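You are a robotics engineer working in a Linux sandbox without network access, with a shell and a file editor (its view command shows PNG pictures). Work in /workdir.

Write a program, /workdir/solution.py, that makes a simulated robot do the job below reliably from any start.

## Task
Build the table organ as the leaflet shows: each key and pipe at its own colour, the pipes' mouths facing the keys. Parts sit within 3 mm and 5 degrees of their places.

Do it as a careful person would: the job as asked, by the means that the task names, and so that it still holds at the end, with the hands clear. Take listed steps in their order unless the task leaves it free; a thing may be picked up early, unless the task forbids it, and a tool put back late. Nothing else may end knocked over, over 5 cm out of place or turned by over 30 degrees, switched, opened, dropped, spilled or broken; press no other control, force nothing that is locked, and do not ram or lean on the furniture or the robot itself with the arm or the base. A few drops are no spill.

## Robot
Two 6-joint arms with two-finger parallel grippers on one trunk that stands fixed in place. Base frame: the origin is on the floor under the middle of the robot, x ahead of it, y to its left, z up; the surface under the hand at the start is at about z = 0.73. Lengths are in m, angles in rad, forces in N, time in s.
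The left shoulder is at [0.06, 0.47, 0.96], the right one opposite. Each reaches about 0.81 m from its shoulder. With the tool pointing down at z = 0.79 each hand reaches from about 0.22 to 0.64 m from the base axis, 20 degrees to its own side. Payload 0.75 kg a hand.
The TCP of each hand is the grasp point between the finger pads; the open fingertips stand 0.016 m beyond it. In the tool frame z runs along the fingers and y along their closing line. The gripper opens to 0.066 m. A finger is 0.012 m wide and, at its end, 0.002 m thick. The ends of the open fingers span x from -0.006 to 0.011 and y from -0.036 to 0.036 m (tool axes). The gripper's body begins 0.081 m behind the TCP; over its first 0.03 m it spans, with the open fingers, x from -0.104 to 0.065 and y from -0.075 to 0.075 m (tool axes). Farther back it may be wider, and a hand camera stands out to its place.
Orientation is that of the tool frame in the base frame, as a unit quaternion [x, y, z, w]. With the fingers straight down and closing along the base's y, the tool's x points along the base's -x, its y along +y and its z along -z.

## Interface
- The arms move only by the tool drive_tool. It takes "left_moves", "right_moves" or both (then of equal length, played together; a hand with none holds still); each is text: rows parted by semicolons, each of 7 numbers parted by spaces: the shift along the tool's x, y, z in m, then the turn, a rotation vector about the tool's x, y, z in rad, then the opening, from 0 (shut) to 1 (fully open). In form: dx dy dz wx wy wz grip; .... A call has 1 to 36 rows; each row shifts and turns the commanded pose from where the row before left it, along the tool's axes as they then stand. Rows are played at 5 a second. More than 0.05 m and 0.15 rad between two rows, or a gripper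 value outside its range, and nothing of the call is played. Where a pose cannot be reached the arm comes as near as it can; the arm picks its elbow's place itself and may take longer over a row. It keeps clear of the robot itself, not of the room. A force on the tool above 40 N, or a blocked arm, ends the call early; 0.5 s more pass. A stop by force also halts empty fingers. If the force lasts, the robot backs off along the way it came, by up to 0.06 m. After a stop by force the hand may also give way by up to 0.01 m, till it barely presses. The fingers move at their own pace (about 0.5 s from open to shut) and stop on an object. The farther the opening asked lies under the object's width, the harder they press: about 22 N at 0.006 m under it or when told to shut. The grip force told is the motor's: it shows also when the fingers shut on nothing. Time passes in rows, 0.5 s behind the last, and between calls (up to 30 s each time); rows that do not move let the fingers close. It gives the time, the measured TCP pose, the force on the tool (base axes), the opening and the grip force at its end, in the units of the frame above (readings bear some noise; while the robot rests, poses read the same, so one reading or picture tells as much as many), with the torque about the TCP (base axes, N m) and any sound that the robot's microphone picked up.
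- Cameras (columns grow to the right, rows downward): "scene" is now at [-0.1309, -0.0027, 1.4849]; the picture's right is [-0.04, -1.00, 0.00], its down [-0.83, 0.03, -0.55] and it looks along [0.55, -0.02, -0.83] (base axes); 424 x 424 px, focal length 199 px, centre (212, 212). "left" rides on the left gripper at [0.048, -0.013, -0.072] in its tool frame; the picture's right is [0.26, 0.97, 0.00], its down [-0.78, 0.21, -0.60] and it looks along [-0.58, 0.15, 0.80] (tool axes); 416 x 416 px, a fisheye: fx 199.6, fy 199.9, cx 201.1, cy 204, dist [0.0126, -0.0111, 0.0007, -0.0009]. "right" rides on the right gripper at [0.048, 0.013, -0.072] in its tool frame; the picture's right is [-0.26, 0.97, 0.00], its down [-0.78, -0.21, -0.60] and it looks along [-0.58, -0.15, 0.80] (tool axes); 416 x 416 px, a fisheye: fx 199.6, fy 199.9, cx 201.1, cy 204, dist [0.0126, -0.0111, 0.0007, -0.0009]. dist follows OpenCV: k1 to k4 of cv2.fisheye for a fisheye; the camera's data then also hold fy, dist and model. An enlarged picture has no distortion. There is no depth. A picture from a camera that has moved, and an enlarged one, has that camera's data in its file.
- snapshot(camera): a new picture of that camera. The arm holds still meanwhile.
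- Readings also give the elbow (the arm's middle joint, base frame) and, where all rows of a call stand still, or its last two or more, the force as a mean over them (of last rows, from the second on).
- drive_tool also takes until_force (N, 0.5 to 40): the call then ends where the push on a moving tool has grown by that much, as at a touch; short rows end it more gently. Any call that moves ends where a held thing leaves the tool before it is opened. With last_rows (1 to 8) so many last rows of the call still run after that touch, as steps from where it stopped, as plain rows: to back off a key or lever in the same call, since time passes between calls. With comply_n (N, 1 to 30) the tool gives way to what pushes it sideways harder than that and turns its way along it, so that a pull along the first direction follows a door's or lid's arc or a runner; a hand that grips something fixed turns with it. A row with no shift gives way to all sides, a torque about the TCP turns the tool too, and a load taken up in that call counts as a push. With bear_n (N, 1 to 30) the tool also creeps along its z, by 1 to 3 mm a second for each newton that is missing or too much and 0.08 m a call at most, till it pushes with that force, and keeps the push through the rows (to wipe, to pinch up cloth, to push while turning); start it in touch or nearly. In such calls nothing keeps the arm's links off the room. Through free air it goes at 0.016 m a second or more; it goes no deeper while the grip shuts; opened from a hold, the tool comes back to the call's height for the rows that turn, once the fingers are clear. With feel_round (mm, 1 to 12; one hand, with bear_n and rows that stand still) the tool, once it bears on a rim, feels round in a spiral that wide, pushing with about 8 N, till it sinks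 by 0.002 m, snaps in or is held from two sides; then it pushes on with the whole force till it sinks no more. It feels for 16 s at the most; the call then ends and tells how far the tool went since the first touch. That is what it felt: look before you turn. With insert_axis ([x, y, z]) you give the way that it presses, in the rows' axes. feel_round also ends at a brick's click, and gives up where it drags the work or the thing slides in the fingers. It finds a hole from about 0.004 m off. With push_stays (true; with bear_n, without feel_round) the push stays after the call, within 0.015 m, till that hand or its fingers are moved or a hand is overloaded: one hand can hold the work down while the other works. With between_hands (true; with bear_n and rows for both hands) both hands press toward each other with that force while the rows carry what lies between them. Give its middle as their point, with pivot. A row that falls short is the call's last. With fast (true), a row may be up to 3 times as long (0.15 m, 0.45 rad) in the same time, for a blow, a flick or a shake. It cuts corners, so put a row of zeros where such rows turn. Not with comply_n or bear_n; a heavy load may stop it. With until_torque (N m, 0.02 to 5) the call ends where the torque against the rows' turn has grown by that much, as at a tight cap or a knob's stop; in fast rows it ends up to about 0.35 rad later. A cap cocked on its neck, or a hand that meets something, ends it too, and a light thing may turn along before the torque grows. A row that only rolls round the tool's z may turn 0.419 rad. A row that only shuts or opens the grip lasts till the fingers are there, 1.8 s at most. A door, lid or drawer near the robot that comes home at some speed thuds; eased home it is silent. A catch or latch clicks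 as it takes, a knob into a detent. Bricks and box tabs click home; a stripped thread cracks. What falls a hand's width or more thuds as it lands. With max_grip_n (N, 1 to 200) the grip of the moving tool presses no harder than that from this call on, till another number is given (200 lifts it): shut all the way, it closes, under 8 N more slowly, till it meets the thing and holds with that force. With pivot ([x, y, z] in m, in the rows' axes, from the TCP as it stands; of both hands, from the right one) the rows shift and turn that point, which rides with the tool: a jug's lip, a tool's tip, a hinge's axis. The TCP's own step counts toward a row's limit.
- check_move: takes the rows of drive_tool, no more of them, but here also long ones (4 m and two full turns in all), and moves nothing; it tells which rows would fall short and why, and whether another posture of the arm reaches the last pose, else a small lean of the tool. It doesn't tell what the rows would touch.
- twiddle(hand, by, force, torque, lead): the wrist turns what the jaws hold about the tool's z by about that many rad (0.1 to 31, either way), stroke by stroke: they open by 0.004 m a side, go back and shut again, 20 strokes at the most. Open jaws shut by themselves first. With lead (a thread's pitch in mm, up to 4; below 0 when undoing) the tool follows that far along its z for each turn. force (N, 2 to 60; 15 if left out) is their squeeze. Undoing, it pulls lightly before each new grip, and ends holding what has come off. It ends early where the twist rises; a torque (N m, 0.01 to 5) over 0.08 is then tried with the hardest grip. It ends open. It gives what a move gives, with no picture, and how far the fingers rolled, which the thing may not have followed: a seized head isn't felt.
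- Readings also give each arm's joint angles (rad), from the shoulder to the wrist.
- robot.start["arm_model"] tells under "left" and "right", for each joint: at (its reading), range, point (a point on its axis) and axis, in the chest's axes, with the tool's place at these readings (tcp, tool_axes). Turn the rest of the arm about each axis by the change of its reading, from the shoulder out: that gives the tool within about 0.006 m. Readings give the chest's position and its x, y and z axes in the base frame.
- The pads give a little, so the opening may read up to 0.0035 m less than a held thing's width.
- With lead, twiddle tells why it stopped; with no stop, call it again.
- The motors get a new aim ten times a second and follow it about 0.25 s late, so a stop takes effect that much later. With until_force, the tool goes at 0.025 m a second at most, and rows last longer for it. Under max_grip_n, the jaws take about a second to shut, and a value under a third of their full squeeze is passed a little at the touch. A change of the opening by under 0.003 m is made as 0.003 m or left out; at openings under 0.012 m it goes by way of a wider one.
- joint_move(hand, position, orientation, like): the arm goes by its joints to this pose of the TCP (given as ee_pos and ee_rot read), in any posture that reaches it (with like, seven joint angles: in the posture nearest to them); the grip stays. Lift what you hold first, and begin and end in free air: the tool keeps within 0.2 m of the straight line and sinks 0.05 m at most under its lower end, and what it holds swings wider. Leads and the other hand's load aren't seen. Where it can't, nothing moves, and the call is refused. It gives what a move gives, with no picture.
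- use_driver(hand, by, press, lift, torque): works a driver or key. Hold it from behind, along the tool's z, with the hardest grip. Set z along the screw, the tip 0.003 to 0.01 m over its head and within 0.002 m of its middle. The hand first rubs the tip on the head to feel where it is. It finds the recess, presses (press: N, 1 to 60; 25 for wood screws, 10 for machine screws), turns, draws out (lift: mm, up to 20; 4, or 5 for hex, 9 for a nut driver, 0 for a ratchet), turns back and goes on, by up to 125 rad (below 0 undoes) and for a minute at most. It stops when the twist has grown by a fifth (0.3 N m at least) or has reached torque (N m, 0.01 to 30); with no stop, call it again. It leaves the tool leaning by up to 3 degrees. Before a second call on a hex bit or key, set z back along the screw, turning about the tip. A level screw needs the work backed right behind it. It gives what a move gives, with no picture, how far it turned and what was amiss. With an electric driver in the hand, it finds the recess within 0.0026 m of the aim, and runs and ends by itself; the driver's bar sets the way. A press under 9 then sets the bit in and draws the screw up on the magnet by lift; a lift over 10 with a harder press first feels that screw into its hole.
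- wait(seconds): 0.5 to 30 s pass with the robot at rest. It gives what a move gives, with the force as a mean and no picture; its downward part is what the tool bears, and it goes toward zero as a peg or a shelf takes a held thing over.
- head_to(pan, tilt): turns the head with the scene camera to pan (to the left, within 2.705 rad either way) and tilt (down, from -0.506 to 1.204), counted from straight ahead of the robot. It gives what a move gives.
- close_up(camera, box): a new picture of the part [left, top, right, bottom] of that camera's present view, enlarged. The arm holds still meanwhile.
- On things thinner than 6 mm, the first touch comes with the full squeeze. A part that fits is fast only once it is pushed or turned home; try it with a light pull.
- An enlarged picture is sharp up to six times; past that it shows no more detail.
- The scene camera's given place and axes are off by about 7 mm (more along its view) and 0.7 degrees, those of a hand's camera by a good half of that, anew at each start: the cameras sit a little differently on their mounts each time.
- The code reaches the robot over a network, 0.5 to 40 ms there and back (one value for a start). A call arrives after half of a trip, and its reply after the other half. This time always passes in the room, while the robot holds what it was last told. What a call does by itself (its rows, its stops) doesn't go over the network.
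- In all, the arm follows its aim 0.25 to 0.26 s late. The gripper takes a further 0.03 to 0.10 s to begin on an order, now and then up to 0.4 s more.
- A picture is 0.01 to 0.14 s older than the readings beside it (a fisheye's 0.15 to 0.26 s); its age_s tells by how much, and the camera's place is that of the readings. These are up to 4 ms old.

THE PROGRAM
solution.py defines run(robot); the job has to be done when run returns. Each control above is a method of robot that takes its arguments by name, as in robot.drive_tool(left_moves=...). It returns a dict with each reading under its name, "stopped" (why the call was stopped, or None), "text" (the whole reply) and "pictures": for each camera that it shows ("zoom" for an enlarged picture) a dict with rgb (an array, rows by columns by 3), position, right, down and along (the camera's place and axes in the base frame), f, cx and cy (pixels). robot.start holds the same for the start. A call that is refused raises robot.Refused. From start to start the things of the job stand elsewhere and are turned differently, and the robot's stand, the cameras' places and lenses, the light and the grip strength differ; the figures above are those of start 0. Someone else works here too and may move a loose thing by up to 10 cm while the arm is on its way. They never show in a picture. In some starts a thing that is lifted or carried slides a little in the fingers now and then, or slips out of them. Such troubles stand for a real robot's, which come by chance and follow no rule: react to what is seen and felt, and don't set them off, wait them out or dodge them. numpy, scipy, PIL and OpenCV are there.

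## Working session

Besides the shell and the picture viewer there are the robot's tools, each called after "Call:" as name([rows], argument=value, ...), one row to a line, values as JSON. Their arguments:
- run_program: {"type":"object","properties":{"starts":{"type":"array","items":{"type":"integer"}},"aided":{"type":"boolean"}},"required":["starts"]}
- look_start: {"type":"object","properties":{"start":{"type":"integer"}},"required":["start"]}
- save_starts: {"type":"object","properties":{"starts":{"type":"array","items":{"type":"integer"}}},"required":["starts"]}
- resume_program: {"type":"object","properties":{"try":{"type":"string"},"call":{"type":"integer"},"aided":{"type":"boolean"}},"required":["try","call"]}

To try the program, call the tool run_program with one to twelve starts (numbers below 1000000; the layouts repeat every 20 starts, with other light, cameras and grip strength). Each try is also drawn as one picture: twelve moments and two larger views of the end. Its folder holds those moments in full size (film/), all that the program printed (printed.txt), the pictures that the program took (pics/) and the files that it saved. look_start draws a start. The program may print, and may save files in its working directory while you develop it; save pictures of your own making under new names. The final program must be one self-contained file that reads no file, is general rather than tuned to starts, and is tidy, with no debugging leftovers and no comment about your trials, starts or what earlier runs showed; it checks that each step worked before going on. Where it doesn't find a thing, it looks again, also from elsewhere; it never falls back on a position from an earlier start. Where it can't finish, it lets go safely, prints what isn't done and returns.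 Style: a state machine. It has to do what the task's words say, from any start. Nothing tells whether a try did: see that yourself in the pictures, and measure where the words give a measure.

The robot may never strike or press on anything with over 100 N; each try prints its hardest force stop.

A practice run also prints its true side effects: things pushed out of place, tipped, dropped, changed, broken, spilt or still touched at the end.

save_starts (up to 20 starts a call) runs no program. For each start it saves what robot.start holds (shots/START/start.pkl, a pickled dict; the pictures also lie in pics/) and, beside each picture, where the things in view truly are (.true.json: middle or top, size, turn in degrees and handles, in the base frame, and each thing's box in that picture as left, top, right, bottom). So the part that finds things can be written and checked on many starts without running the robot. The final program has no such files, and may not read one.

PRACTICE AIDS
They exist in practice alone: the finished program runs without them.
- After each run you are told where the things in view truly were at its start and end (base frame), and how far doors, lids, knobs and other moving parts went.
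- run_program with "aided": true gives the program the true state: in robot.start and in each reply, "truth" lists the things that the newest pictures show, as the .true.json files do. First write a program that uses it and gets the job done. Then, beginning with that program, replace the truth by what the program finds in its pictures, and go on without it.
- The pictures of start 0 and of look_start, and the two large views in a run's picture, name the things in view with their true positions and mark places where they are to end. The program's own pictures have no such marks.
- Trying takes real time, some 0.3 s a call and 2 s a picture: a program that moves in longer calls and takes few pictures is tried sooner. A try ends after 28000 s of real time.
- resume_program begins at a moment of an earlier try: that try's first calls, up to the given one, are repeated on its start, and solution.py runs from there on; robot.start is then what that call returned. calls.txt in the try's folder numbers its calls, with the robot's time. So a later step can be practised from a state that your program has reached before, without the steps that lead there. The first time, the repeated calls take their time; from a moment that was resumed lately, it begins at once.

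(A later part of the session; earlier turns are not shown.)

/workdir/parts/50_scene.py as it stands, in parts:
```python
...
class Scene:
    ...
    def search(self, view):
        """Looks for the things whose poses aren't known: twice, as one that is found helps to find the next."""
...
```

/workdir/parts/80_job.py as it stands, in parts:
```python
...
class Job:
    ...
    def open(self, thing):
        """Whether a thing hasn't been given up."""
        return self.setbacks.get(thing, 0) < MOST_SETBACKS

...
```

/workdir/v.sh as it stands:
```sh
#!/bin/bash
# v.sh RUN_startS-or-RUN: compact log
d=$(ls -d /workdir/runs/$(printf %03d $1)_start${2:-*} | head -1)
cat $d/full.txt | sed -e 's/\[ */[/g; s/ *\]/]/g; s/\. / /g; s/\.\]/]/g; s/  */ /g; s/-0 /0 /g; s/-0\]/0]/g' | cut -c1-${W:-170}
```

```bash
cd /workdir && W=150 ./v.sh 22 44 | head -110
```

```text
survey [12] missing [] chest [493.51 -5.84] -86.7
calibrated [63] [array([4., -9., 8., -2., -30., -27]), array([-14., 0., -1., 19., 3., -60])] [array([0.6, 1.6, 5.8, -0.5, 2 , -2.1]), array([4.5, -3.8
 nofit 66 red key 0.47 29
survey [66] missing [] chest [493.63 -13.73] -87.8
[69 76s] red key: right tip[0 -32 9] z[0 0.8 -0.6] x[0 -0.6 -0.8] q[0.2 0.7 2 -0.4 -0.6 0.2] gap11 cost1.00
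Setback: the red key isn't where it was.
survey [88] missing [] chest [493.63 -13.73] -87.8
[91 101s] red key: right tip[0 -32 9] z[0 0.8 -0.6] x[0 -0.6 -0.8] q[0.2 0.7 2 -0.4 -0.6 0.2] gap11 cost1.75
 nofit 97 red key 0.49 31
Setback: the red key isn't where it was.
survey [106] missing [] chest [493.63 -13.73] -87.8
[109 122s] red key: right tip[0 -32 9] z[0 0.8 -0.6] x[0 -0.6 -0.8] q[0.2 0.7 2 -0.4 -0.6 0.2] gap11 cost2.50
 nofit 115 red key 0.45 29
Setback: the red key isn't where it was.
survey [124] missing [] chest [493.63 -13.73] -87.8
[127 143s] red key: right tip[0 -32 9] z[0 0.8 -0.6] x[0 -0.6 -0.8] q[0.2 0.7 2 -0.4 -0.6 0.2] gap11 cost3.25
 nofit 133 red key 0.48 30
Setback: the red key isn't where it was.
survey [142] missing [] chest [493.63 -13.73] -87.8
[145 165s] red key: right tip[0 -32 9] z[0 0.8 -0.6] x[0 -0.6 -0.8] q[0.2 0.7 2 -0.4 -0.6 0.2] gap11 cost4.00
Setback: the red key isn't where it was.
survey [164] missing [] chest [493.63 -13.73] -87.8
[167 189s] orange key: right tip[0 32 7] z[0 -0.4 -0.9] x[0 -0.9 0.4] q[0.1 0.6 1.8 0.1 1.1 0.2] gap16 cost0.16
 closed [181] w18.8 off [-0.5 -0.4 0 0.1 0 0.2]
 next [184] right tip[0 33 6] z[0 -0.4 -0.9] x[0 -0.9 0.4] q[0.6 0.2 1.8 0.6 1 1.9] gap14 cost0.50 | left tip[0 -14 7] z[0 0.6 -0.8] x[0 0.8 0.6] q[1 
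 closed [205] w19.1 off [-0.3 -1.3 -0.1 -0.6 -0.9 0.1]
 next [213] left tip[0 -14 7] z[0 0.5 -0.8] x[0 0.8 0.5] q[1 0.7 1.5 -0.7 0.8 -1.6] gap9 cost0.42
 221 [0.5 -1.2 32.1] [0.4 -1.2 32.1] rot [-0.1 0 0.3] 0.80 0.78 1.00 0.00 
 225 [1.1 -1.1 20.8] [1.2 -1.1 20.7] rot [-0.1 0 -0.2] 0.81 0.80 1.00 0.00 
 229 [0.2 -0.6 16.7] [0.2 -0.6 16.7] rot [0 0 -0.1] 0.80 0.80 1.00 0.00 
 233 [0.4 0.4 -0.9] [0.4 0.4 -0.7] rot [0.3 -0.3 -0.1] 1.00 0.91 1.00 0.00 
 onchest 237 orange key [0.1 -0.4 0 0 0 -0.1] 1.00/122 0.98/120 
[240 260s] yellow key: right tip[0 -32 7] z[0 0.6 -0.8] x[0 0.8 0.6] q[-0.3 0.7 1.7 0.9 0.8 1.1] gap16 cost0.22
Setback: the yellow key isn't where it was.
 found 257 yellow key [558 -538 730] [-30 0 0] 0.81
survey [257] missing [] chest [493.63 -13.73] -87.8
[260 278s] yellow key: right tip[0 -32 7] z[0 0.4 -0.9] x[0 0.9 0.4] q[-0.4 0.8 1.6 0.6 0.8 1.3] gap16 cost0.16
 nofit 273 yellow key 0.47 43
 nofit 273 yellow key 0.45 41
 closed [274] w19.1 off [0.5 1.2 -1 -0.3 -0.4 -0.2]
 next [277] right tip[1 -32 8] z[0 0.4 -0.9] x[0 0.9 0.4] q[1.1 1 0.9 -0.4 1.1 -2] gap9 cost0.60
 285 [2.8 0.5 31.7] [3 0.5 31.8] rot [0.2 -0.5 -0.3] 0.27 0.85 0.99 0.00 
 290 [0.3 -2.6 18.7] [0.2 -2.6 18.5] rot [-0.4 -0.4 0.1] 0.83 0.83 0.99 0.00 
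 294 [0.2 -0.3 14.9] [0 -0.3 15] rot [0 -0.3 0.2] 0.84 0.85 0.98 0.00 
 298 [0.7 0.6 -0.4] [0.6 0.6 -0.3] rot [0.1 0 0.2] 0.83 0.83 1.00 0.00 
 nofit 302 yellow key 0.31 34
 onchest 302 yellow key [0.7 -0.1 0 0 0.1 0.8] 0.89/109 0.70/86 
 onchest 308 yellow key [0.5 -0.1 0 0.1 0 0.8] 0.97/69 0.97/74 
[311 331s] green key: right tip[0 10 7] z[0 0.6 -0.8] x[0 -0.8 -0.6] q[0.9 0.5 2.3 -1.5 0.5 2.4] gap16 cost0.31
 closed [327] w18.8 off [-0.9 -0.5 0.3 0 -0.2 0]
 next [330] right tip[0 11 8] z[0 0.6 -0.8] x[0 -0.8 -0.6] q[1 0.9 1.1 -0.6 0.9 1.3] gap9 cost0.55
 336 [-1.7 -0.1 33.9] [-1.8 -0.1 33.6] rot [-0.6 0 0.1] 0.77 0.77 0.91 0.00 
 341 [-0.1 0.4 20.5] [-0.4 0.3 21] rot [0.9 0 0.5] 0.81 0.82 0.92 0.00 
 346 [0.6 0.7 17.6] [0.7 0.7 17.6] rot [-0.1 -0.1 -0.3] 0.83 0.83 0.87 0.00 
 350 [-0.5 1.5 -0.7] [-0.5 1.5 -0.4] rot [0.7 0.1 -0.1] 0.83 0.83 0.89 0.00 
 onchest 354 green key [-0.7 0.5 0 0 0 -0.3] 0.77/88 0.83/84 
 onchest 361 orange key [-0.2 -0.5 -0.1 0.1 0 0] 0.97/69 0.97/68 
 onchest 361 yellow key [0.6 -0.2 0 0.1 0 0.9] 0.97/69 0.96/72 
 onchest 361 green key [-0.5 0.5 0.1 0 0 -0.1] 0.97/73 0.97/74 
[364 379s] teal key: right tip[0 10 6] z[0 0.2 -1] x[0 1 0.2] q[-0.1 0.6 1.8 -0.1 0.9 -0.4] gap16 cost0.06
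 closed [377] w18.8 off [-0.2 -0.5 0.7 0.3 0.1 0.3]
 next [380] right tip[0 10 5] z[0 0.2 -1] x[0 1 0.2] q[0.9 0.9 0.9 -0.2 1.2 -2.2] gap9 cost0.44
 386 [-2.7 -1.2 34.6] [-2.8 -1.2 35] rot [0.6 0 0.2] 1.00 0.95 1.00 0.00 
 391 [0.2 -0.9 19.9] [0.2 -0.9 19.8] rot [-0.1 0.1 -0.1] 1.00 0.93 1.00 0.00 
 396 [0.6 -0.2 17.3] [0.5 -0.2 17.1] rot [-0.4 0.1 0.1] 1.00 0.94 1.00 0.00 
 400 [0.6 1.2 0.7] [0.6 1.2 0.9] rot [0.3 0.1 -0.1] 0.99 0.92 1.00 0.00 
 onchest 404 teal key [0.4 0.9 0 0 0 0.1] 0.84/109 0.90/114 
[407 413s] blue key: right tip[0 10 6] z[0 0.2 -1] x[0 1 0.2] q[0.2 0.7 1.6 0.3 0.8 1.8] gap16 cost0.06
 closed [421] w18.8 off [-0.3 0.5 0.4 0.6 0.1 0.1]
 next [424] right tip[0 10 5] z[0 0.2 -1] x[0 1 0.2] q[0.8 0.8 1.2 -0.2 1 -2.3] gap9 cost0.39
 432 [-1.4 1.8 35.8] [-1.5 1.8 36.2] rot [0.7 0.3 0.3] 1.00 0.94 0.99 0.00 
 437 [-1.3 0.4 21.6] [-1.5 0.4 21.2] rot [-0.8 0 0.4] 1.00 0.92 1.00 0.00 
 442 [-1.2 0.5 17] [-1 0.5 18.3] rot [2.5 0.2 -0.4] 1.00 0.95 1.00 0.00 
 447 [0.4 0.6 18.3] [0.3 0.6 17.4] rot [-1.6 0.3 0.3] 1.00 0.92 1.00 0.00 
 451 [-1.4 5.3 12.2] [-1.4 5.3 12.6] rot [0.9 0.8 0.1] 1.00 0.92 1.00 0.00 
Setback: the blue key doesn't go in.
 next [452] right tip[0 10 5] z[0 0.2 -1] x[0 1 0.2] q[0.8 0.8 1.2 -0.2 1 -2.2] gap9 cost1.21
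 456 [0.3 -0.2 33.3] [0.4 -0.2 33.8] rot [1 -0.1 -0.2] 1.00 0.95 0.99 0.00 
 461 [0.4 0 21.5] [0.3 0 21.3] rot [-0.3 -0.1 0.2] 1.00 0.89 1.00 0.00 
 466 [0 0.5 16.7] [0.1 0.5 16.9] rot [0.4 0 -0.2] 1.00 0.93 1.00 0.00 
 470 [-0.8 1 0.9] [-0.8 1 0.9] rot [-0.1 0.3 0.1] 1.00 0.88 1.00 0.00 
 onchest 474 blue key [-0.8 0.8 0.1 -0.1 -0.1 0.2] 0.84/109 0.85/109 
[477 468s] purple key: right tip[0 10 5] z[0 0 -1] x[0 -1 0] q[0.5 0.5 2.1 0 0.6 0.3] gap16 cost0.05
 closed [492] w18.8 off [-1 0.6 -0.6 0 0.3 0.4]
 nofit 495 purple key 0.48 80
 nofit 495 purple key 0.48 79
Setback: the purple key isn't in the hand as it should be.
 next [495] right tip[0 11 5] z[0 0 -1] x[0 -1 0] q[0.7 0.9 1 0 1.3 0.7] gap9 cost1.13
 501 [-2.6 0.1 35.3] [-3.1 0.1 35.2] rot [-0.1 -0.2 0.9] 0.80 0.79 0.85 0.98 
 506 [-1 -0.3 20.4] [-1 -0.3 20.4] rot [0 0 0] 0.81 0.80 0.86 0.96 
 510 [-0.4 0 17.7] [-0.4 0 17.7] rot [0 0.1 0] 0.82 0.81 0.85 0.98 
 514 [-0.7 1.2 -0.5] [-0.7 1.2 -0.4] rot [0.2 0.1 0] 0.81 0.80 0.97 0.85 
 onchest 518 purple key [-1.2 0 0.1 -0.1 -0.1 -0.4] 0.93/118 0.91/118 
[521 505s] pink key: right tip[0 -14 6] z[0 0.2 -1] x[0 1 0.2] q[0.4 0.9 1.2 0.1 1.2 0.6] gap11 cost0.24
 closed [533] w19.1 off [0 0 0.5 0.2 0.5 -0.4]
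 next [536] right tip[0 -14 4] z[0 0.2 -1] x[0 1 0.2] q[0.8 0.6 1.6 -0.2 0.8 -2.3] gap9 cost0.53
 543 [-0.5 -0.5 34.3] [-0.4 -0.5 34.7] rot [0.6 0 -0.1] 1.00 0.96 0.99 1.00 
 548 [0.7 -0.7 19.6] [0.7 -0.7 19.7] rot [0.1 -0.1 0] 1.00 0.97 0.99 1.00 
 552 [0.1 0.6 -0.5] [0.1 0.6 -0.4] rot [0.2 -0.1 0] 1.00 0.97 1.00 0.83 
 onchest 556 pink key [0.2 0.3 0.2 0 0 0.1] 0.79/103 0.76/100 
 onchest 562 orange key [-0.2 -0.5 -0.1 0.1 0 0.1] 0.97/69 0.97/69 
 onchest 562 yellow key [0.6 -0.2 0 0.1 0 0.9] 0.97/69 0.97/74 
 onchest 562 green key [-0.5 0.4 0.1 0 0 -0.1] 0.97/73 0.97/75 
 onchest 562 teal key [0.6 0.4 0.1 0 0 0.2] 0.93/70 0.93/71 
 onchest 562 blue key [-0.5 0.3 0 0 0 0.3] 0.80/44 0.81/46 
 onchest 562 purple key [-0.8 0.1 0 0.1 0 -0.3] 0.81/44 0.82/45 
 onchest 562 pink key [0.2 0 0 0.1 0 0] 0.97/56 0.74/62 
[565 542s] key rail: right tip[-36 0 24] z[0.3 0 -1] x[1 0 0.3] q[1 0.5 2 0.3 0.5 2.3] gap16 cost0.26
 closed [580] w31.0 off [-0.2 0.2 -0.2 0.2 -0.1 0.1]
 next [583] right tip[-36 0 24] z[0.3 0 -1] x[1 0 0.3] q[0.7 0.9 0.9 0.2 1.1 2.2] gap14 cost2.15
```

```bash
cd /workdir && W=135 ./v.sh 22 44 | sed -n '111,$p' | grep -v "onchest.*key" | cut -c1-135 | head -120
```

```text
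 590 [-0.8 0.1 32.2] [-0.8 -2 30.5] rot [-0.4 0.3 0.4] 1.00 0.90 0.99 0.71 
 594 [0.2 0.7 18.9] [0.2 1.2 18.2] rot [-0.4 0.1 -0.1] 1.00 0.87 0.98 0.85 
 598 [-0.2 -0.9 14] [-0.2 -0.6 14.2] rot [0.1 0 -0.1] 0.84 0.87 0.99 0.90 
 603 [-0.1 0.1 14.9] [-0.1 -0.6 15] rot [0.2 0 0.1] 0.83 0.86 0.99 0.84 
 607 [-0.3 0.2 8.8] [-0.3 0.4 8.7] rot [0.2 0 0] 1.00 0.87 0.99 0.87 
Setback: the key rail doesn't go in.
 next [608] right tip[-36 0 25] z[0.3 0 -1] x[1 0 0.3] q[0.7 0.9 1 0.2 1.1 2.1] gap14 cost2.63
 612 [-0.6 0.8 33.8] [-0.6 0.8 35.4] rot [-0.4 -0.3 0] 1.00 0.88 0.99 0.74 
 616 [0.5 -1.3 17.7] [0.5 0.1 16.8] rot [0.1 0.2 -0.2] 0.99 0.87 0.99 0.78 
 620 [0.2 0.3 14.5] [0.2 0.8 14.3] rot [-0.1 0 -0.1] 1.00 0.88 0.97 0.87 
 625 [-0.2 -0.5 15] [-0.2 -1 13.8] rot [0.1 0.2 0.1] 1.00 0.86 0.99 0.87 
 630 [-0.2 0.4 14.6] [-0.2 -0.6 14.5] rot [0.1 0 0.2] 1.00 0.87 0.96 0.85 
 634 [-0.3 0.5 9] [-0.3 0.2 8.6] rot [0.1 0.1 0.1] 1.00 0.91 0.99 0.84 
Setback: the key rail doesn't go in.
 next [635] right tip[-36 0 25] z[0.3 0 -1] x[1 0 0.3] q[0.7 0.9 1 0.3 1.1 2.1] gap14 cost3.36
 639 [-0.1 0.3 33.5] [-0.1 -0.7 34] rot [-0.1 -0.1 0.2] 1.00 0.88 0.99 0.76 
 643 [0.5 -0.5 19.4] [0.5 0.3 19.7] rot [0 -0.1 -0.1] 1.00 0.90 0.99 0.87 
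 648 [0.7 0.3 15.1] [0.7 0.5 14.3] rot [0 0.2 0] 1.00 0.86 0.99 0.87 
 652 [0.4 -0.3 14] [0.4 -0.3 13.7] rot [0.1 0 0] 1.00 0.88 0.99 0.85 
 656 [-0.3 0.2 8.7] [-0.3 0.3 8.7] rot [0 0 0] 1.00 0.88 0.99 0.86 
Setback: the key rail doesn't go in.
 next [657] right tip[-36 0 25] z[0.3 0 -1] x[1 0 0.3] q[1.3 0.7 1.2 2.1 -1.1 -0.2] gap14 cost0.44 | left tip[36 0 26] z[-0.5 0 -0.9] x
 REFUSED 660 joint_move it found no way there; nothing moved
 closed [678] w31.0 off [-1.2 0.9 0.4 -0.2 -0.2 0.2]
 next [687] left tip[37 0 25] z[-0.5 0 -0.9] x[-0.9 0 0.5] q[0.7 0.8 1.1 0.5 0.9 2] gap14 cost2.57
 696 [0.9 -2.6 29.3] [0.9 -1.5 29.8] rot [-0.7 -0.1 -0.2] 0.85 0.85 0.98 0.87 
 701 [-1.5 0 14.5] [-1.5 -0.4 17.1] rot [0.2 -0.5 0.1] 0.98 0.87 0.95 0.76 
 705 [-0.2 -1.4 10.8] [-0.2 -1.3 11.7] rot [0.5 -0.2 0] 0.84 0.85 0.99 0.86 
 710 [0.4 0.1 18.8] [0.4 1.3 16] rot [-0.3 0.5 -0.2] 0.85 0.84 0.97 0.81 
 715 [0.3 0.8 17.1] [0.3 -0.3 16.9] rot [-0.3 0 0.2] 1.00 0.89 0.97 0.85 
 719 [-0.6 0 -0.2] [-0.6 -1 1.7] rot [0.4 -0.4 0.2] 0.84 0.84 0.98 0.93 
[734 692s] pipe rack: right tip[-36 0 31] z[0.7 0 -0.7] x[0.7 0 0.7] q[0.9 0.7 1.9 1.5 0.4 1.1] gap16 cost0.62
 closed [749] w31.0 off [0.7 1.1 0.4 -0.1 0 -0.2]
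 next [752] right tip[-35 0 32] z[0.7 0 -0.7] x[0.7 0 0.7] q[0.5 1 0.9 0.8 1 1.7] gap14 cost0.87
 759 [0.1 1.4 32.9] [0.1 1.7 34.3] rot [-0.1 -0.3 0] 0.99 0.86 0.91 0.99 
 764 [-0.6 -0.7 18.4] [-0.6 -0.1 18.2] rot [0.3 0 -0.1] 0.99 0.90 0.91 0.97 
 768 [-0.3 1.1 15.5] [-0.3 -0.4 16.4] rot [-0.1 -0.2 0.3] 0.99 0.90 0.87 0.98 
 773 [0 -0.8 14.7] [0 0.5 14.9] rot [0 0 -0.2] 0.99 0.92 0.91 0.99 
 778 [-0.1 0.4 15.1] [-0.1 0.4 15] rot [-0.3 0 0] 0.99 0.90 0.89 0.99 
 782 [-0.6 0.8 8.9] [-0.6 0.9 8.7] rot [-0.2 0 0] 0.99 0.92 0.87 0.99 
Setback: the pipe rack doesn't go in.
 next [783] right tip[-35 0 31] z[0.7 0 -0.7] x[0.7 0 0.7] q[0.5 1 0.9 0.8 1 1.7] gap14 cost1.57
 787 [-1.5 1.8 33.3] [-1.5 2 36.2] rot [-0.3 -0.5 0] 0.99 0.88 0.90 0.98 
 792 [0.5 0.5 17.7] [0.5 0.1 18.2] rot [0 -0.1 0.1] 0.99 0.89 0.88 0.98 
 797 [0.1 -0.2 15.8] [0.1 1.5 15.9] rot [-0.1 0 -0.3] 0.99 0.90 0.89 0.98 
 802 [0 0.6 15.8] [0 0.8 15.9] rot [-0.2 0 0] 0.99 0.90 0.89 0.98 
 807 [-0.2 0.1 16] [-0.2 0 16.2] rot [0 0 0] 0.99 0.89 0.87 0.98 
 811 [-0.3 0.1 -0.1] [-0.3 0.6 -0.4] rot [0.2 0 -0.1] 0.96 0.93 0.83 0.99 
 onchest 815 pipe rack [0.4 0.3 0.2 -0.1 0.1 0] 0.99/397 0.99/398 
 onchest 821 pipe rack [0.4 0.2 0 0 0 0] 1.00/277 1.00/277 
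[824 764s] red pipe: left tip[0 0 193] z[0 0.6 -0.8] x[0 -0.8 -0.6] q[0.4 0.4 1.6 -0.4 0.7 0.7] gap16 cost0.17
 closed [837] w24.9 off [0.3 0 -0.2 -0.1 -0.2 -0.2]
 next [840] left tip[0 1 194] z[0 0.6 -0.8] x[0 -0.8 -0.6] q[0.8 0.6 1.1 -0.5 1.1 1] gap14 cost0.63
 848 [-1.7 1.7 62.1] [-1.9 1.9 62.1] rot [-0.3 -0.4 0.7] 0.82 0.82 0.92 0.86 
 853 [1 0.1 52.1] [0.8 0.1 52.1] rot [0.1 -0.4 0] 0.82 0.82 0.83 0.91 
 858 [0.6 -0.9 45.4] [0.5 -0.8 45.4] rot [-0.4 -0.2 0] 0.81 0.81 0.81 0.85 
 862 [-0.4 -0.6 0.5] [-0.6 -0.5 0.5] rot [-0.2 -0.3 -0.6] 0.79 0.79 0.98 0.89 
 onchest 866 red pipe [-0.2 0.4 0 0.3 -0.2 -1] 0.81/135 0.81/135 
[869 809s] orange pipe: left tip[0 -5 178] z[0 1 -0.2] x[0 0.2 1] q[-0.1 0.5 2.1 2.5 0.9 0.3] gap16 cost0.80
 closed [886] w24.1 off [0.2 -0.5 -0.2 -0.2 0.3 0]
 next [889] left tip[0 -5 178] z[0 1 -0.2] x[0 0.2 1] q[1 0.7 1.5 -1.7 1 -1] gap5 cost2.12
 899 [1 -0.5 64.8] [0.8 -0.3 64.8] rot [-0.4 -0.3 0.2] 0.98 0.88 0.95 0.64 
 904 [1.2 -0.2 47.1] [0.9 -0.1 47.1] rot [-0.2 -0.5 -1] 0.98 0.86 0.85 0.91 
 909 [1.9 -0.6 44.9] [1.9 -0.7 44.9] rot [0.1 0 0.2] 0.98 0.87 0.92 1.00 
 914 [0.8 -0.3 46.1] [1.1 -0.2 46.1] rot [-0.3 0.5 -0.3] 0.98 0.85 0.92 0.86 
 918 [-0.8 0.7 0.6] [-0.8 0.5 0.6] rot [0.4 0 -0.1] 0.99 0.87 0.97 0.79 
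 onchest 922 orange pipe [-0.5 0.5 -0.2 0.2 0.1 -1.8] 0.82/143 0.82/144 
[925 862s] yellow pipe: left tip[0 -5 143] z[0 0.9 -0.4] x[0 0.4 0.9] q[0.6 0.5 1.9 -2.1 0.6 -0.7] gap16 cost0.58
 closed [938] w23.2 off [0.1 -1 -0.3 0.2 0.2 0.2]
 next [941] left tip[0 -5 143] z[0 0.9 -0.4] x[0 0.4 0.9] q[1 0.7 1.3 -1.3 0.9 -1.3] gap5 cost2.02
 948 [-0.3 1.6 60.2] [-0.6 1.8 60.2] rot [-0.2 -0.5 0.6] 0.98 0.86 0.97 0.00 
 953 [0.8 -0.4 47.9] [0.7 -0.3 47.9] rot [-0.1 -0.2 -0.1] 0.98 0.87 0.98 0.00 
 957 [-0.9 0.2 0.8] [-0.8 0.3 0.8] rot [-0.3 0.3 0] 0.99 0.87 0.92 0.25 
 onchest 961 yellow pipe [-0.4 0.5 -0.1 0.2 0.1 -0.7] 0.80/133 0.80/132 
[964 897s] green pipe: left tip[0 0 154] z[0.6 0 -0.8] x[0.8 0 0.6] q[0 0.6 1.3 0.7 1.2 1.5] gap16 cost0.17
 closed [978] w22.3 off [-0.4 -0.5 -1 0.2 -0.1 0]
 next [981] left tip[-1 0 154] z[0.6 0 -0.8] x[0.8 0 0.6] q[0.9 0.3 2.2 -0.2 -0.8 2] gap14 cost0.70 | right tip[0 0 114] z[-0.9 0 -0.4]
 closed [1004] w22.6 off [-0.9 0.2 -0.3 -0.1 0.2 0.3]
 next [1011] right tip[1 0 113] z[-0.9 0 -0.4] x[-0.4 0 0.9] q[0.5 1 0.9 1.2 1 1.5] gap14 cost1.44
 1021 [-4.5 -1.3 63.4] [-4.4 -1.5 63.4] rot [0.3 0.1 0.8] 0.85 0.86 0.97 0.86 
 1025 [-0.8 -1.1 46.8] [-0.9 -1 46.8] rot [0 -0.1 0.5] 0.98 0.89 0.98 0.85 
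 1030 [0.5 0.3 46] [0.5 0.2 46] rot [0.1 -0.1 -0.1] 0.84 0.84 0.97 0.87 
 1034 [-0.2 0.7 2.1] [-0.1 0.4 2.1] rot [0.6 0.2 -0.3] 0.85 0.85 0.93 0.83 
 onchest 1038 green pipe [-0.1 0 -0.3 0.2 -0.1 -0.5] 0.88/127 0.88/127 
 onchest 1045 red pipe [-0.2 0.1 0.2 -0.1 0 -0.7] 0.91/89 0.89/90 
 onchest 1045 orange pipe [0.1 0.2 0 1.1 -1.2 -1.5] 0.82/96 0.83/77 BAD
 onchest 1045 yellow pipe [0.1 0.2 0.2 0.1 0.1 0.3] 0.83/108 0.82/108 
 onchest 1045 green pipe [0.1 0 0 -0.2 0.1 -0.1] 0.84/106 0.84/106 
 onchest 1051 orange pipe [0 0 -0.4 1.2 -1.2 -1.9] 0.86/64 0.85/63 BAD
Setback: the orange pipe doesn't sit right.
survey [1059] missing [] chest [494.95 -12.99] -87.7
[1062 996s] orange pipe: left tip[0 0 178] z[0.9 0 -0.4] x[0.4 0 0.9] q[0.4 0.7 1.3 1.3 1.1 1.3] gap16 cost0.97
 closed [1080] w24.1 off [0.9 -1.5 1.4 0 -0.2 -0.3]
 next [1083] left tip[-11 0 174] z[0.9 0 -0.4] x[0.4 0 0.9] q[0.4 0.7 1.3 1.3 1.1 1.3] gap14 cost1.44
 1087 [0.2 -2.5 60.4] [0.1 -1.9 60.4] rot [-1.1 -0.1 0.1] 0.62 0.66 0.86 0.78 
 1092 [1.3 1 51.4] [1.2 1.1 51.4] rot [-0.2 -0.2 0.2] 0.58 0.62 0.85 0.76 
 1096 [0.6 1.2 45.4] [0.5 1.1 45.4] rot [0.1 -0.1 0.1] 0.56 0.57 0.86 0.79 
 1101 [-0.3 0.6 46] [-0.2 0.5 46] rot [0.2 0.2 -0.1] 0.62 0.65 0.84 0.79 
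 1105 [3.8 8.1 39.5] [3.6 7.4 39.4] rot [1.3 -0.4 0.8] 0.52 0.57 0.63 0.84 
Setback: the orange pipe doesn't go in.
 next [1106] left tip[-11 0 174] z[0.9 0 -0.3] x[0.3 0 0.9] q[0.4 0.7 1.3 1.4 1.1 1.2] gap14 cost2.39
 1110 [-1.3 3 56.4] [-1.3 3 56.4] rot [0 0 -0.1] 0.61 0.65 0.94 0.80 
 1115 [0.1 -4.1 49.2] [0.1 -3.8 49.2] rot [-0.5 -0.1 0.3] 0.67 0.69 0.94 0.76 
 1120 [1 0.2 45.4] [0.9 0.2 45.4] rot [-0.1 -0.2 0.1] 0.67 0.71 0.95 0.76 
 1124 [14.6 16.5 40.5] [12.8 14.4 40.4] rot [4.1 -3.6 0.5] 0.53 0.54 0.95 0.93 
Setback: the orange pipe doesn't go in.
 next [1125] left tip[-11 0 174] z[0.9 0 -0.3] x[0.3 0 0.9] q[0.9 0.6 1.8 2.6 0.9 -1] gap14 cost0.61 | right tip[0 0 135] z[-0.8 0 -0.6
 closed [1146] w24.1 off [-0.6 0.9 -0.2 0 -0.1 0.2]
 next [1154] right tip[1 0 135] z[-0.8 0 -0.6] x[-0.6 0 0.8] q[0.9 0.5 1.8 2 0.6 -0.3] gap14 cost0.74 | left tip[0 0 177] z[0.8 0 -0.6]
 REFUSED 1157 joint_move it found no way there; nothing moved
 closed [1177] w24.1 off [0.6 0.2 0.5 -0.1 -0.2 0.1]
 next [1185] left tip[1 0 177] z[0.8 0 -0.6] x[0.6 0 0.8] q[0.4 0.7 1.1 0.9 1.1 1.7] gap14 cost1.57
Setback: the left arm finds no free way.
 next [1186] left tip[1 0 177] z[0.8 0 -0.6] x[0.6 0 0.8] q[0.4 0.7 1.1 0.9 1.1 1.7] gap14 cost2.32
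 REFUSED 1191 joint_move it found no way there; nothing moved
 1196 [-13.3 7.8 45.6] [-12 7.4 45.6] rot [0.7 2.4 -0.2] 0.80 0.96 0.66 0.88 
 1201 [-0.4 0 47.5] [-0.3 0 47.5] rot [0 0.1 0] 0.74 0.96 0.64 0.82 
 1205 [2.9 1.9 28.7] [3.1 2.1 28.7] rot [-0.4 0.5 1.1] 0.96 0.95 0.92 0.89 
Setback: the orange pipe doesn't go in.
Setback: the left arm fell short.
```

```bash
cd /workdir && cat show2.py | head -20; python show.py 22.44 607,606,782,811 2; W=135 ./v.sh 22 44 | tail -14
```

```text
# show2.py RUN pic:name,... : fits of the named thing that follow the picture (head fits are logged under the next hand picture), cropped
exec(open('show.py').read().split("if __name__")[0])
ims=[];names=[]
for it in sys.argv[2].split(','):
    n,name=it.split(':'); n=int(n); v=viewof(n); cam=v.dist is None
    F=[f for f in L['fits'] if f['pic'] in((n,n+1) if cam else (n,)) and name in f['name'] and (np.linalg.norm(f['T'][:3,3])>0.5)==cam]
    f=F[-1]; sh=TH[f['name']].shape; uv=v.project(apply(f['T'],TH[f['name']].surface)); lo=np.maximum(uv.min(0)-15,0).astype(int); hi=np.minimum(uv.max(0)+15,v.image.shape[1::-1]).astype(int)
    s=max(1,min(6,int(1500/int(sys.argv[3])/(hi-lo).max()))); im=overlay(v,[(sh,f['T'],Boxes(*f['cover']))],s)[lo[1]*s:hi[1]*s,lo[0]*s:hi[0]*s]
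    ims.append(im); names.append('%d %s %.2f'%(n,f['name'],f['share']))
h=max(i.shape[0] for i in ims); ims=[np.pad(i,((0,h-i.shape[0]),(0,0),(0,0))) for i in ims]
save('tmp/show.png',grid(ims,int(sys.argv[3]),h,names))
 1196 [-13.3 7.8 45.6] [-12 7.4 45.6] rot [0.7 2.4 -0.2] 0.80 0.96 0.66 0.88 
 1201 [-0.4 0 47.5] [-0.3 0 47.5] rot [0 0.1 0] 0.74 0.96 0.64 0.82 
 1205 [2.9 1.9 28.7] [3.1 2.1 28.7] rot [-0.4 0.5 1.1] 0.96 0.95 0.92 0.89 
Setback: the orange pipe doesn't go in.
Setback: the left arm fell short.
Setback: the left arm fell short.
Setback: the left arm fell short.
Setback: the left arm fell short.
Setback: the left arm fell short.
Setback: the left arm fell short.
 STOPPED 1218 drive_tool stopped in row 33 (left hand): the arm was blocked; the commanded pose is now the measured one
Setback: the left arm was stopped: stopped in row 33 (left hand): the arm was blocked; the commanded pose is now the measured one.
Not in place: red key, orange pipe, teal pipe, blue pipe, purple pipe, pink pipe.
real 1657s cpu 175s
```

View /workdir/tmp/show.png

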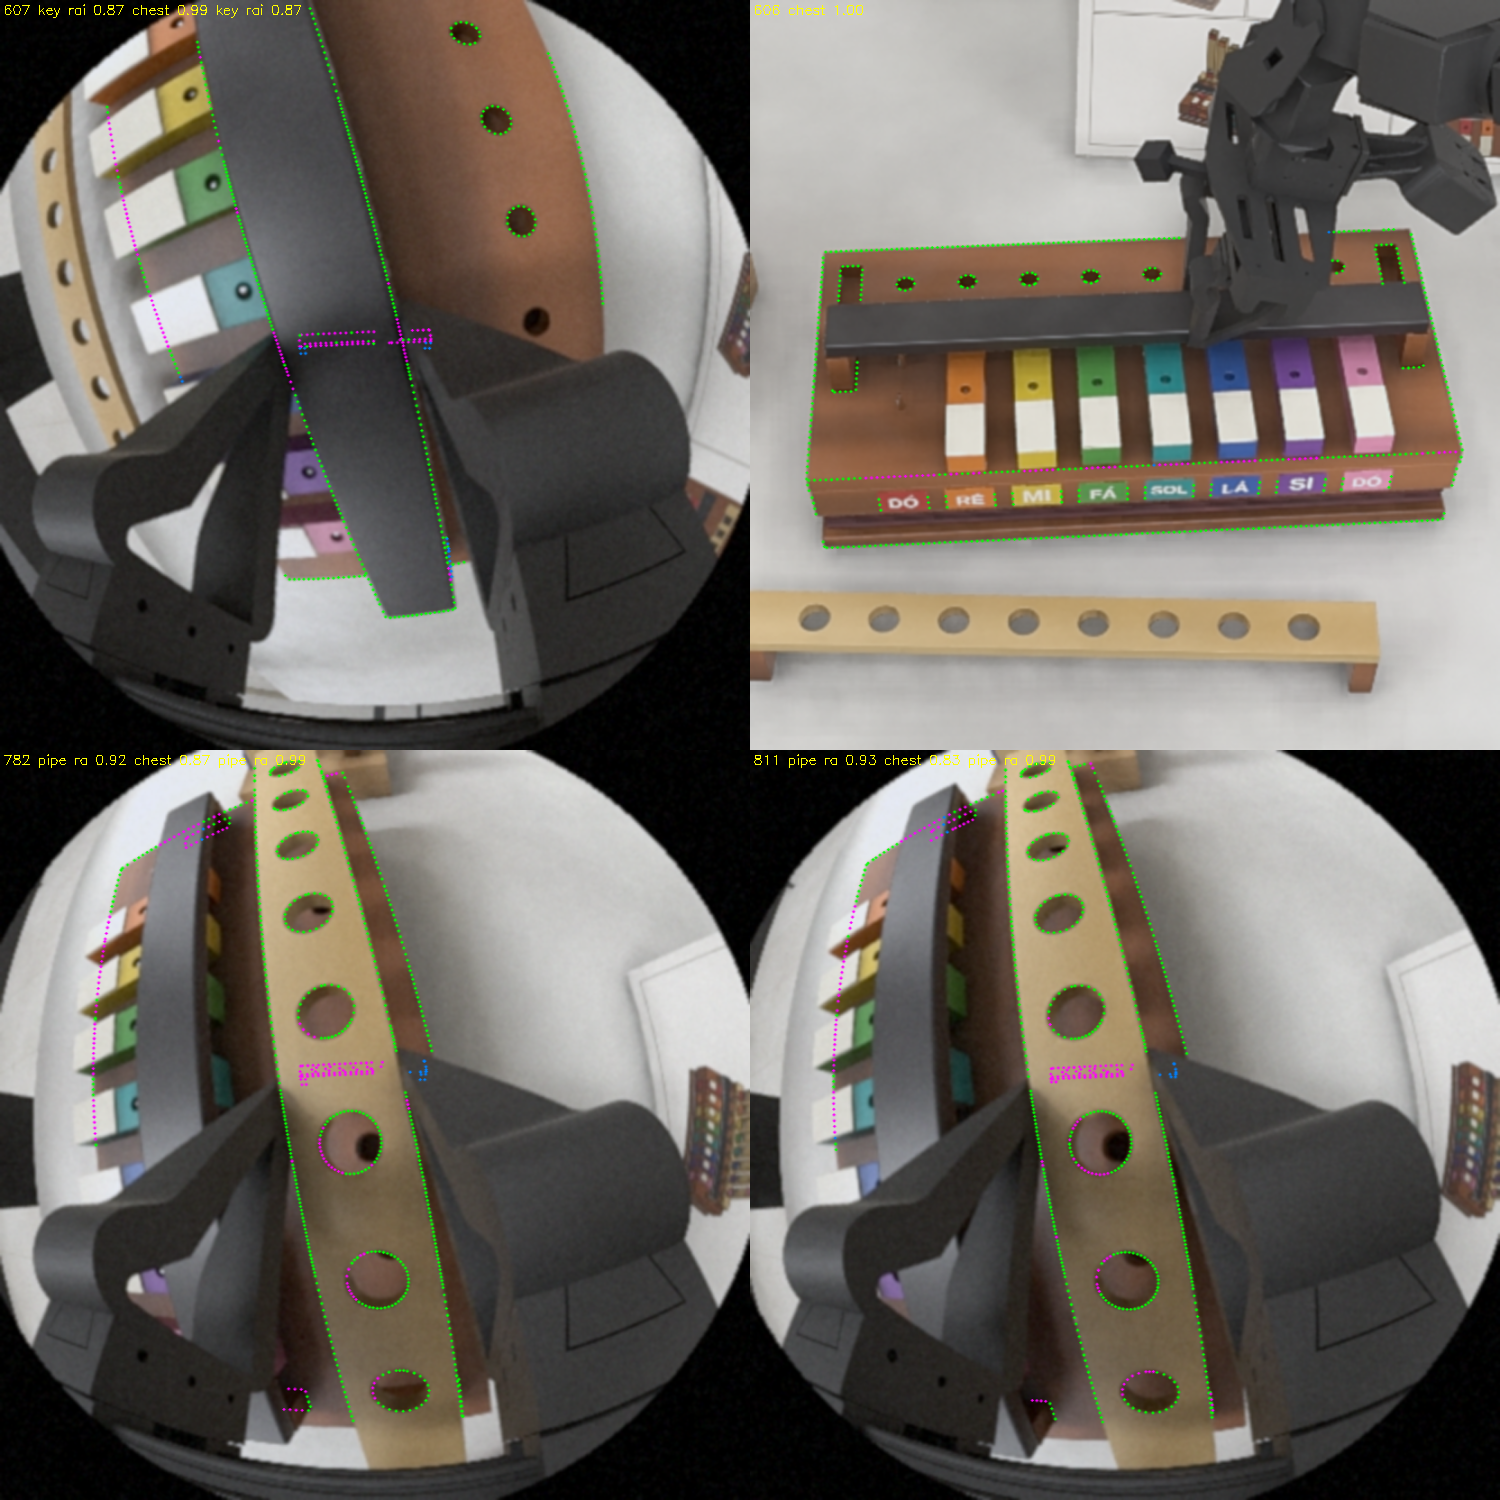

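```bash
cd /workdir && cat > g1.py <<'E'
import glob,re
for f in sorted(glob.glob('runs/0[12]*/full.txt')):
    L=open(f).read().splitlines(); name=None; seq=[]
    for i,l in enumerate(L):
        m=re.match(r'\[\d+ \d+s\] (.*?):',l)
        if m: name=m.group(1)
        if l.startswith('  next'): nx=l
        m=re.match(r'   (\d+) \[(.*?)\] \[(.*?)\] rot',l)
        if m and name in('key rail','pipe rack'):
            a=[float(x) for x in m.group(2).split()]; b=[float(x) for x in m.group(3).split()]
            if not re.match(r'   \d+ \[',L[i+1]) and 'nofit' not in L[i+1] and seq: print(f[5:16],name[:8],m.group(1),seq[-1],'->',a,b,nx.split()[2],re.search(r'q\[.*?\]',nx).group(0))
            seq.append((a[:2],b[:2]))
E
python g1.py | sed 's/, / /g'
```

```text
015_start5/ key rail 166 ([-0.5 -2.1] [-0.5 1.3]) -> [-4.9 5.9 14.3] [-4.9 4.5 14.8] right q[0.7 0.9 0.9 0.2 1.1 2.2]
015_start5/ key rail 248 ([-3.7 2.1] [-3.7 3.5]) -> [-0.9 -2.5 2.3] [-0.9 -2.8 3.3] right q[ 0.8  0.7  1.4 -0.3  0.5  2.5]
015_start5/ pipe rac 429 ([0.2 -0.9] [0.2 -0.5]) -> [-0.1 0.2 14.8] [-0.1 -0.1 13.7] right q[ 0.5  0.9  1.   0.8  1.  -1.4]
015_start5/ pipe rac 442 ([0.5 0.4] [-2.3 7.5]) -> [2.3 2.5 9.9] [2.1 -6.3 19.5] right q[ 0.5  0.9  1.   0.8  1.  -1.4]
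015_start5/ pipe rac 450 ([2.3 2.5] [2.1 -6.3]) -> [-0.4 8.0 35.7] [-0.5 3.7 36.2] right q[ 0.5  0.9  1.1  1.   0.9 -1.6]
015_start5/ pipe rac 458 ([-0.4 8.0] [-0.5 3.7]) -> [3.3 1.1 24.2] [3.3 4.2 29.4] right q[ 0.5  0.9  1.1  1.   1.  -1.6]
015_start5/ pipe rac 466 ([3.3 1.1] [3.3 4.2]) -> [2.0 0.5 27.2] [1.9 4.2 31.1] right q[ 0.5  0.9  1.1  1.   1.  -1.6]
015_start5/ pipe rac 474 ([2.0 0.5] [1.9 4.2]) -> [1.2 1.5 30.3] [1.2 4.8 32.3] right q[ 0.5  0.9  1.1  1.   1.  -1.6]
015_start5/ pipe rac 482 ([1.2 1.5] [1.2 4.8]) -> [1.0 0.9 30.2] [1.0 4.6 31.6] right q[ 0.5  0.9  1.1  1.   1.  -1.6]
015_start5/ pipe rac 490 ([1.0 0.9] [1.0 4.6]) -> [1.6 0.8 29.4] [1.6 4.2 31.7] right q[ 0.5  0.9  1.1  1.   1.  -1.6]
015_start5/ pipe rac 498 ([1.6 0.8] [1.6 4.2]) -> [1.8 0.5 27.7] [1.8 3.7 31.0] right q[ 0.5  0.9  1.1  1.   1.  -1.6]
015_start5/ pipe rac 506 ([1.8 0.5] [1.8 3.7]) -> [2.3 0.9 26.8] [2.3 3.8 29.0] right q[ 0.5  0.9  1.1  1.   1.  -1.6]
015_start5/ pipe rac 514 ([2.3 0.9] [2.3 3.8]) -> [2.9 1.7 27.4] [2.8 4.5 29.7] right q[ 0.5  0.9  1.1  1.   1.  -1.6]
015_start5/ pipe rac 522 ([2.9 1.7] [2.8 4.5]) -> [2.7 0.7 26.1] [2.6 4.1 29.8] right q[ 0.5  0.9  1.1  1.   1.  -1.6]
015_start5/ pipe rac 530 ([2.7 0.7] [2.6 4.1]) -> [1.5 1.3 28.3] [1.4 3.8 31.1] right q[ 0.5  0.9  1.1  1.   1.  -1.6]
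015_start5/ pipe rac 538 ([1.5 1.3] [1.4 3.8]) -> [1.2 1.1 29.8] [1.1 5.0 32.8] right q[ 0.5  0.9  1.1  1.   1.  -1.6]
015_start5/ pipe rac 546 ([1.2 1.1] [1.1 5.0]) -> [1.5 1.7 29.3] [1.5 4.9 31.2] right q[ 0.5  0.9  1.1  1.   1.  -1.6]
015_start5/ pipe rac 554 ([1.5 1.7] [1.5 4.9]) -> [1.7 0.9 29.9] [1.6 4.6 32.4] right q[ 0.5  0.9  1.1  1.   1.  -1.6]
016_start5/ key rail 108 ([-0.5 -0.1] [-0.5 0.3]) -> [-0.2 0.6 0.1] [-0.2 0.1 0.2] right q[0.7 0.9 0.9 0.2 1.1 2.2]
016_start5/ key rail 176 ([0.6 -0.4] [0.6 0.8]) -> [-6.9 4.5 9.0] [-6.9 4.9 10.0] right q[0.6 0.8 1.3 0.8 0.8 1.6]
016_start5/ key rail 194 ([-0.0 -0.4] [-0.0 0.3]) -> [-12.7 1.3 11.5] [-12.6 4.8 8.7] right q[0.6 0.8 1.3 0.7 0.8 1.8]
016_start5/ key rail 228 ([0.7 -0.0] [0.7 0.4]) -> [-8.0 2.0 10.6] [-8.0 3.6 9.2] right q[0.6 0.8 1.3 0.7 0.8 1.7]
016_start5/ key rail 256 ([0.3 -0.2] [0.3 -0.6]) -> [-0.3 0.0 0.6] [-0.3 -0.2 -0.5] right q[0.6 0.8 1.3 0.7 0.8 1.7]
016_start5/ pipe rac 309 ([-0.4 0.2] [-0.4 0.0]) -> [-0.3 0.6 0.0] [-0.3 0.8 -0.2] right q[0.4 0.9 1.1 0.8 1.  1.6]
017_start5/ pipe rac 91 ([0.7 0.1] [0.7 0.6]) -> [0.4 -0.1 -0.2] [0.4 -0.1 -0.3] right q[0.4 0.9 1.1 0.8 1.  1.6]
018_start0/ key rail 606 ([0.5 -0.2] [0.5 -0.3]) -> [0.9 1.4 0.9] [0.7 -2.1 11.0] right q[0.7 0.9 1.  0.2 1.1 2.2]
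018_start0/ key rail 657 ([0.7 4.9] [0.7 4.4]) -> [-1.2 0.8 12.3] [-1.2 1.3 11.7] right q[0.7 0.8 1.1 0.1 1.  2.3]
018_start0/ key rail 710 ([0.4 -3.6] [0.4 -2.8]) -> [-1.0 4.1 12.8] [-1.0 4.6 12.0] right q[0.7 0.9 0.9 0.1 1.2 2.3]
018_start0/ pipe rac 783 ([-0.2 -0.6] [-0.2 -0.4]) -> [0.3 0.3 0.5] [0.3 0.3 0.3] right q[0.8 0.8 1.2 0.5 0.8 2.1]
019_start1/ key rail 496 ([0.0 -0.6] [0.0 0.3]) -> [-0.5 0.6 8.8] [-0.5 1.7 8.8] right q[ 0.8  0.8  1.2  0.2  1.  -0.9]
019_start1/ key rail 520 ([0.3 0.0] [0.3 0.6]) -> [-0.5 1.4 8.6] [-0.4 1.7 9.6] right q[ 0.8  0.8  1.2  0.2  1.  -0.9]
019_start1/ key rail 544 ([0.5 -0.1] [0.5 0.7]) -> [-0.4 1.1 8.8] [-0.4 1.8 9.4] right q[ 0.8  0.8  1.2  0.2  1.  -0.9]
019_start1/ key rail 639 ([0.0 -0.7] [0.0 0.9]) -> [0.0 -0.0 -0.0] [0.0 0.7 -0.6] right q[0.4 0.6 1.8 1.3 0.8 1. ]
019_start1/ pipe rac 700 ([-0.1 0.3] [-0.1 0.5]) -> [-0.2 0.1 -0.2] [-0.2 0.5 -0.2] right q[0.6 0.9 1.  0.2 1.1 2.1]
019_start9/ key rail 506 ([0.3 0.3] [0.3 0.1]) -> [0.3 -0.1 -0.2] [0.3 0.2 -0.6] right q[ 0.7  0.8  1.1 -0.1  1.  -2.6]
019_start9/ pipe rac 553 ([0.1 0.5] [0.1 0.7]) -> [0.1 0.1 -0.5] [0.1 0.5 -0.1] right q[ 0.8  0.9  1.  -0.4  0.8 -2.3]
021_start29 key rail 589 ([-0.0 -0.4] [-0.0 0.2]) -> [-0.1 -0.2 0.9] [-0.1 -1.4 2.7] right q[ 0.8  0.7  1.4 -0.2  0.9 -2.2]
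021_start29 pipe rac 643 ([-0.4 0.4] [-0.4 -0.2]) -> [-0.5 -0.3 0.4] [-0.5 -0.1 0.2] right q[0.9 0.8 1.1 0.  1.3 0.9]
021_start30 key rail 801 ([-0.2 0.7] [-0.2 0.3]) -> [-0.8 2.6 9.8] [-0.9 1.1 8.1] right q[ 0.5  0.8  1.   0.2  1.1 -1.1]
021_start30 key rail 819 ([0.2 -0.1] [0.2 0.3]) -> [0.4 -0.2 -0.2] [0.4 -0.2 -0.9] right q[ 0.5  0.9  1.   0.3  1.1 -1.1]
021_start30 pipe rac 862 ([-0.0 0.6] [-0.0 0.5]) -> [0.5 0.7 -0.2] [0.5 -0.1 0.1] right q[0.4 1.  0.8 0.5 1.2 1.8]
021_start38 key rail 668 ([0.2 -0.5] [0.2 -0.3]) -> [-0.2 0.5 2.0] [-0.1 0.2 -0.2] left q[ 1.   1.   0.8 -0.2  1.2 -2. ]
021_start38 pipe rac 749 ([0.8 0.1] [0.8 -0.2]) -> [0.0 -0.2 0.3] [0.0 -0.6 -0.1] right q[ 1.1  0.6  1.7 -1.1  0.7 -1.3]
022_start44 key rail 607 ([-0.1 0.1] [-0.1 -0.6]) -> [-0.3 0.2 8.8] [-0.3 0.4 8.7] right q[0.7 0.9 0.9 0.2 1.1 2.2]
022_start44 key rail 634 ([-0.2 0.4] [-0.2 -0.6]) -> [-0.3 0.5 9.0] [-0.3 0.2 8.6] right q[0.7 0.9 1.  0.2 1.1 2.1]
022_start44 key rail 656 ([0.4 -0.3] [0.4 -0.3]) -> [-0.3 0.2 8.7] [-0.3 0.3 8.7] right q[0.7 0.9 1.  0.3 1.1 2.1]
022_start44 key rail 719 ([0.3 0.8] [0.3 -0.3]) -> [-0.6 0.0 -0.2] [-0.6 -1.0 1.7] left q[0.7 0.8 1.1 0.5 0.9 2. ]
022_start44 pipe rac 782 ([-0.1 0.4] [-0.1 0.4]) -> [-0.6 0.8 8.9] [-0.6 0.9 8.7] right q[0.5 1.  0.9 0.8 1.  1.7]
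022_start44 pipe rac 811 ([-0.2 0.1] [-0.2 -0.0]) -> [-0.3 0.1 -0.1] [-0.3 0.6 -0.4] right q[0.5 1.  0.9 0.8 1.  1.7]
022_start46 key rail 940 ([-0.2 0.4] [-0.2 -0.1]) -> [-0.5 -0.8 0.0] [-0.5 -0.8 1.2] left q[0.8 0.9 0.9 0.2 1.2 2.2]
022_start46 pipe rac 1013 ([0.5 -0.1] [0.5 -0.1]) -> [-0.4 -0.2 -0.3] [-0.4 -0.5 0.0] left q[0.6 1.1 0.7 0.5 1.1 2. ]
022_start47 key rail 605 ([-0.1 -0.0] [-0.1 0.0]) -> [-0.6 0.1 -0.0] [-0.6 0.1 0.6] right q[0.7 0.9 1.  0.2 1.1 2.2]
022_start47 pipe rac 662 ([0.1 0.1] [0.1 -0.3]) -> [0.4 0.3 0.1] [0.4 -0.3 -0.1] right q[0.5 1.  1.  0.8 1.  1.7]
022_start51 key rail 756 ([-0.2 -0.6] [-0.2 -0.2]) -> [0.1 -0.2 0.2] [0.1 0.6 -0.4] left q[ 0.6  1.   0.8  0.2  1.2 -1.1]
022_start51 pipe rac 850 ([0.4 0.4] [0.4 0.4]) -> [0.0 0.3 -0.3] [0.0 0.0 -0.4] left q[0.3 1.  0.8 0.8 1.2 1.6]
022_start54 key rail 930 ([0.7 0.0] [0.7 -0.2]) -> [-0.4 0.3 0.1] [-0.4 0.3 -0.3] left q[ 0.8  0.9  0.8 -0.   1.4 -2.6]
022_start54 pipe rac 989 ([0.3 0.2] [0.3 0.3]) -> [-0.4 0.2 0.1] [-0.4 0.9 0.3] right q[ 1.   0.9  1.  -0.6  1.2 -1.6]
022_start59 key rail 688 ([-0.1 0.5] [-0.1 0.3]) -> [0.5 -0.1 0.0] [0.5 -0.0 -0.4] left q[ 0.7  0.9  1.   0.2  1.1 -0.9]
022_start59 pipe rac 743 ([0.2 -0.0] [0.2 -0.3]) -> [-0.1 0.6 0.1] [-0.1 0.5 -0.2] right q[0.6 1.  0.8 0.8 1.  1.8]
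```

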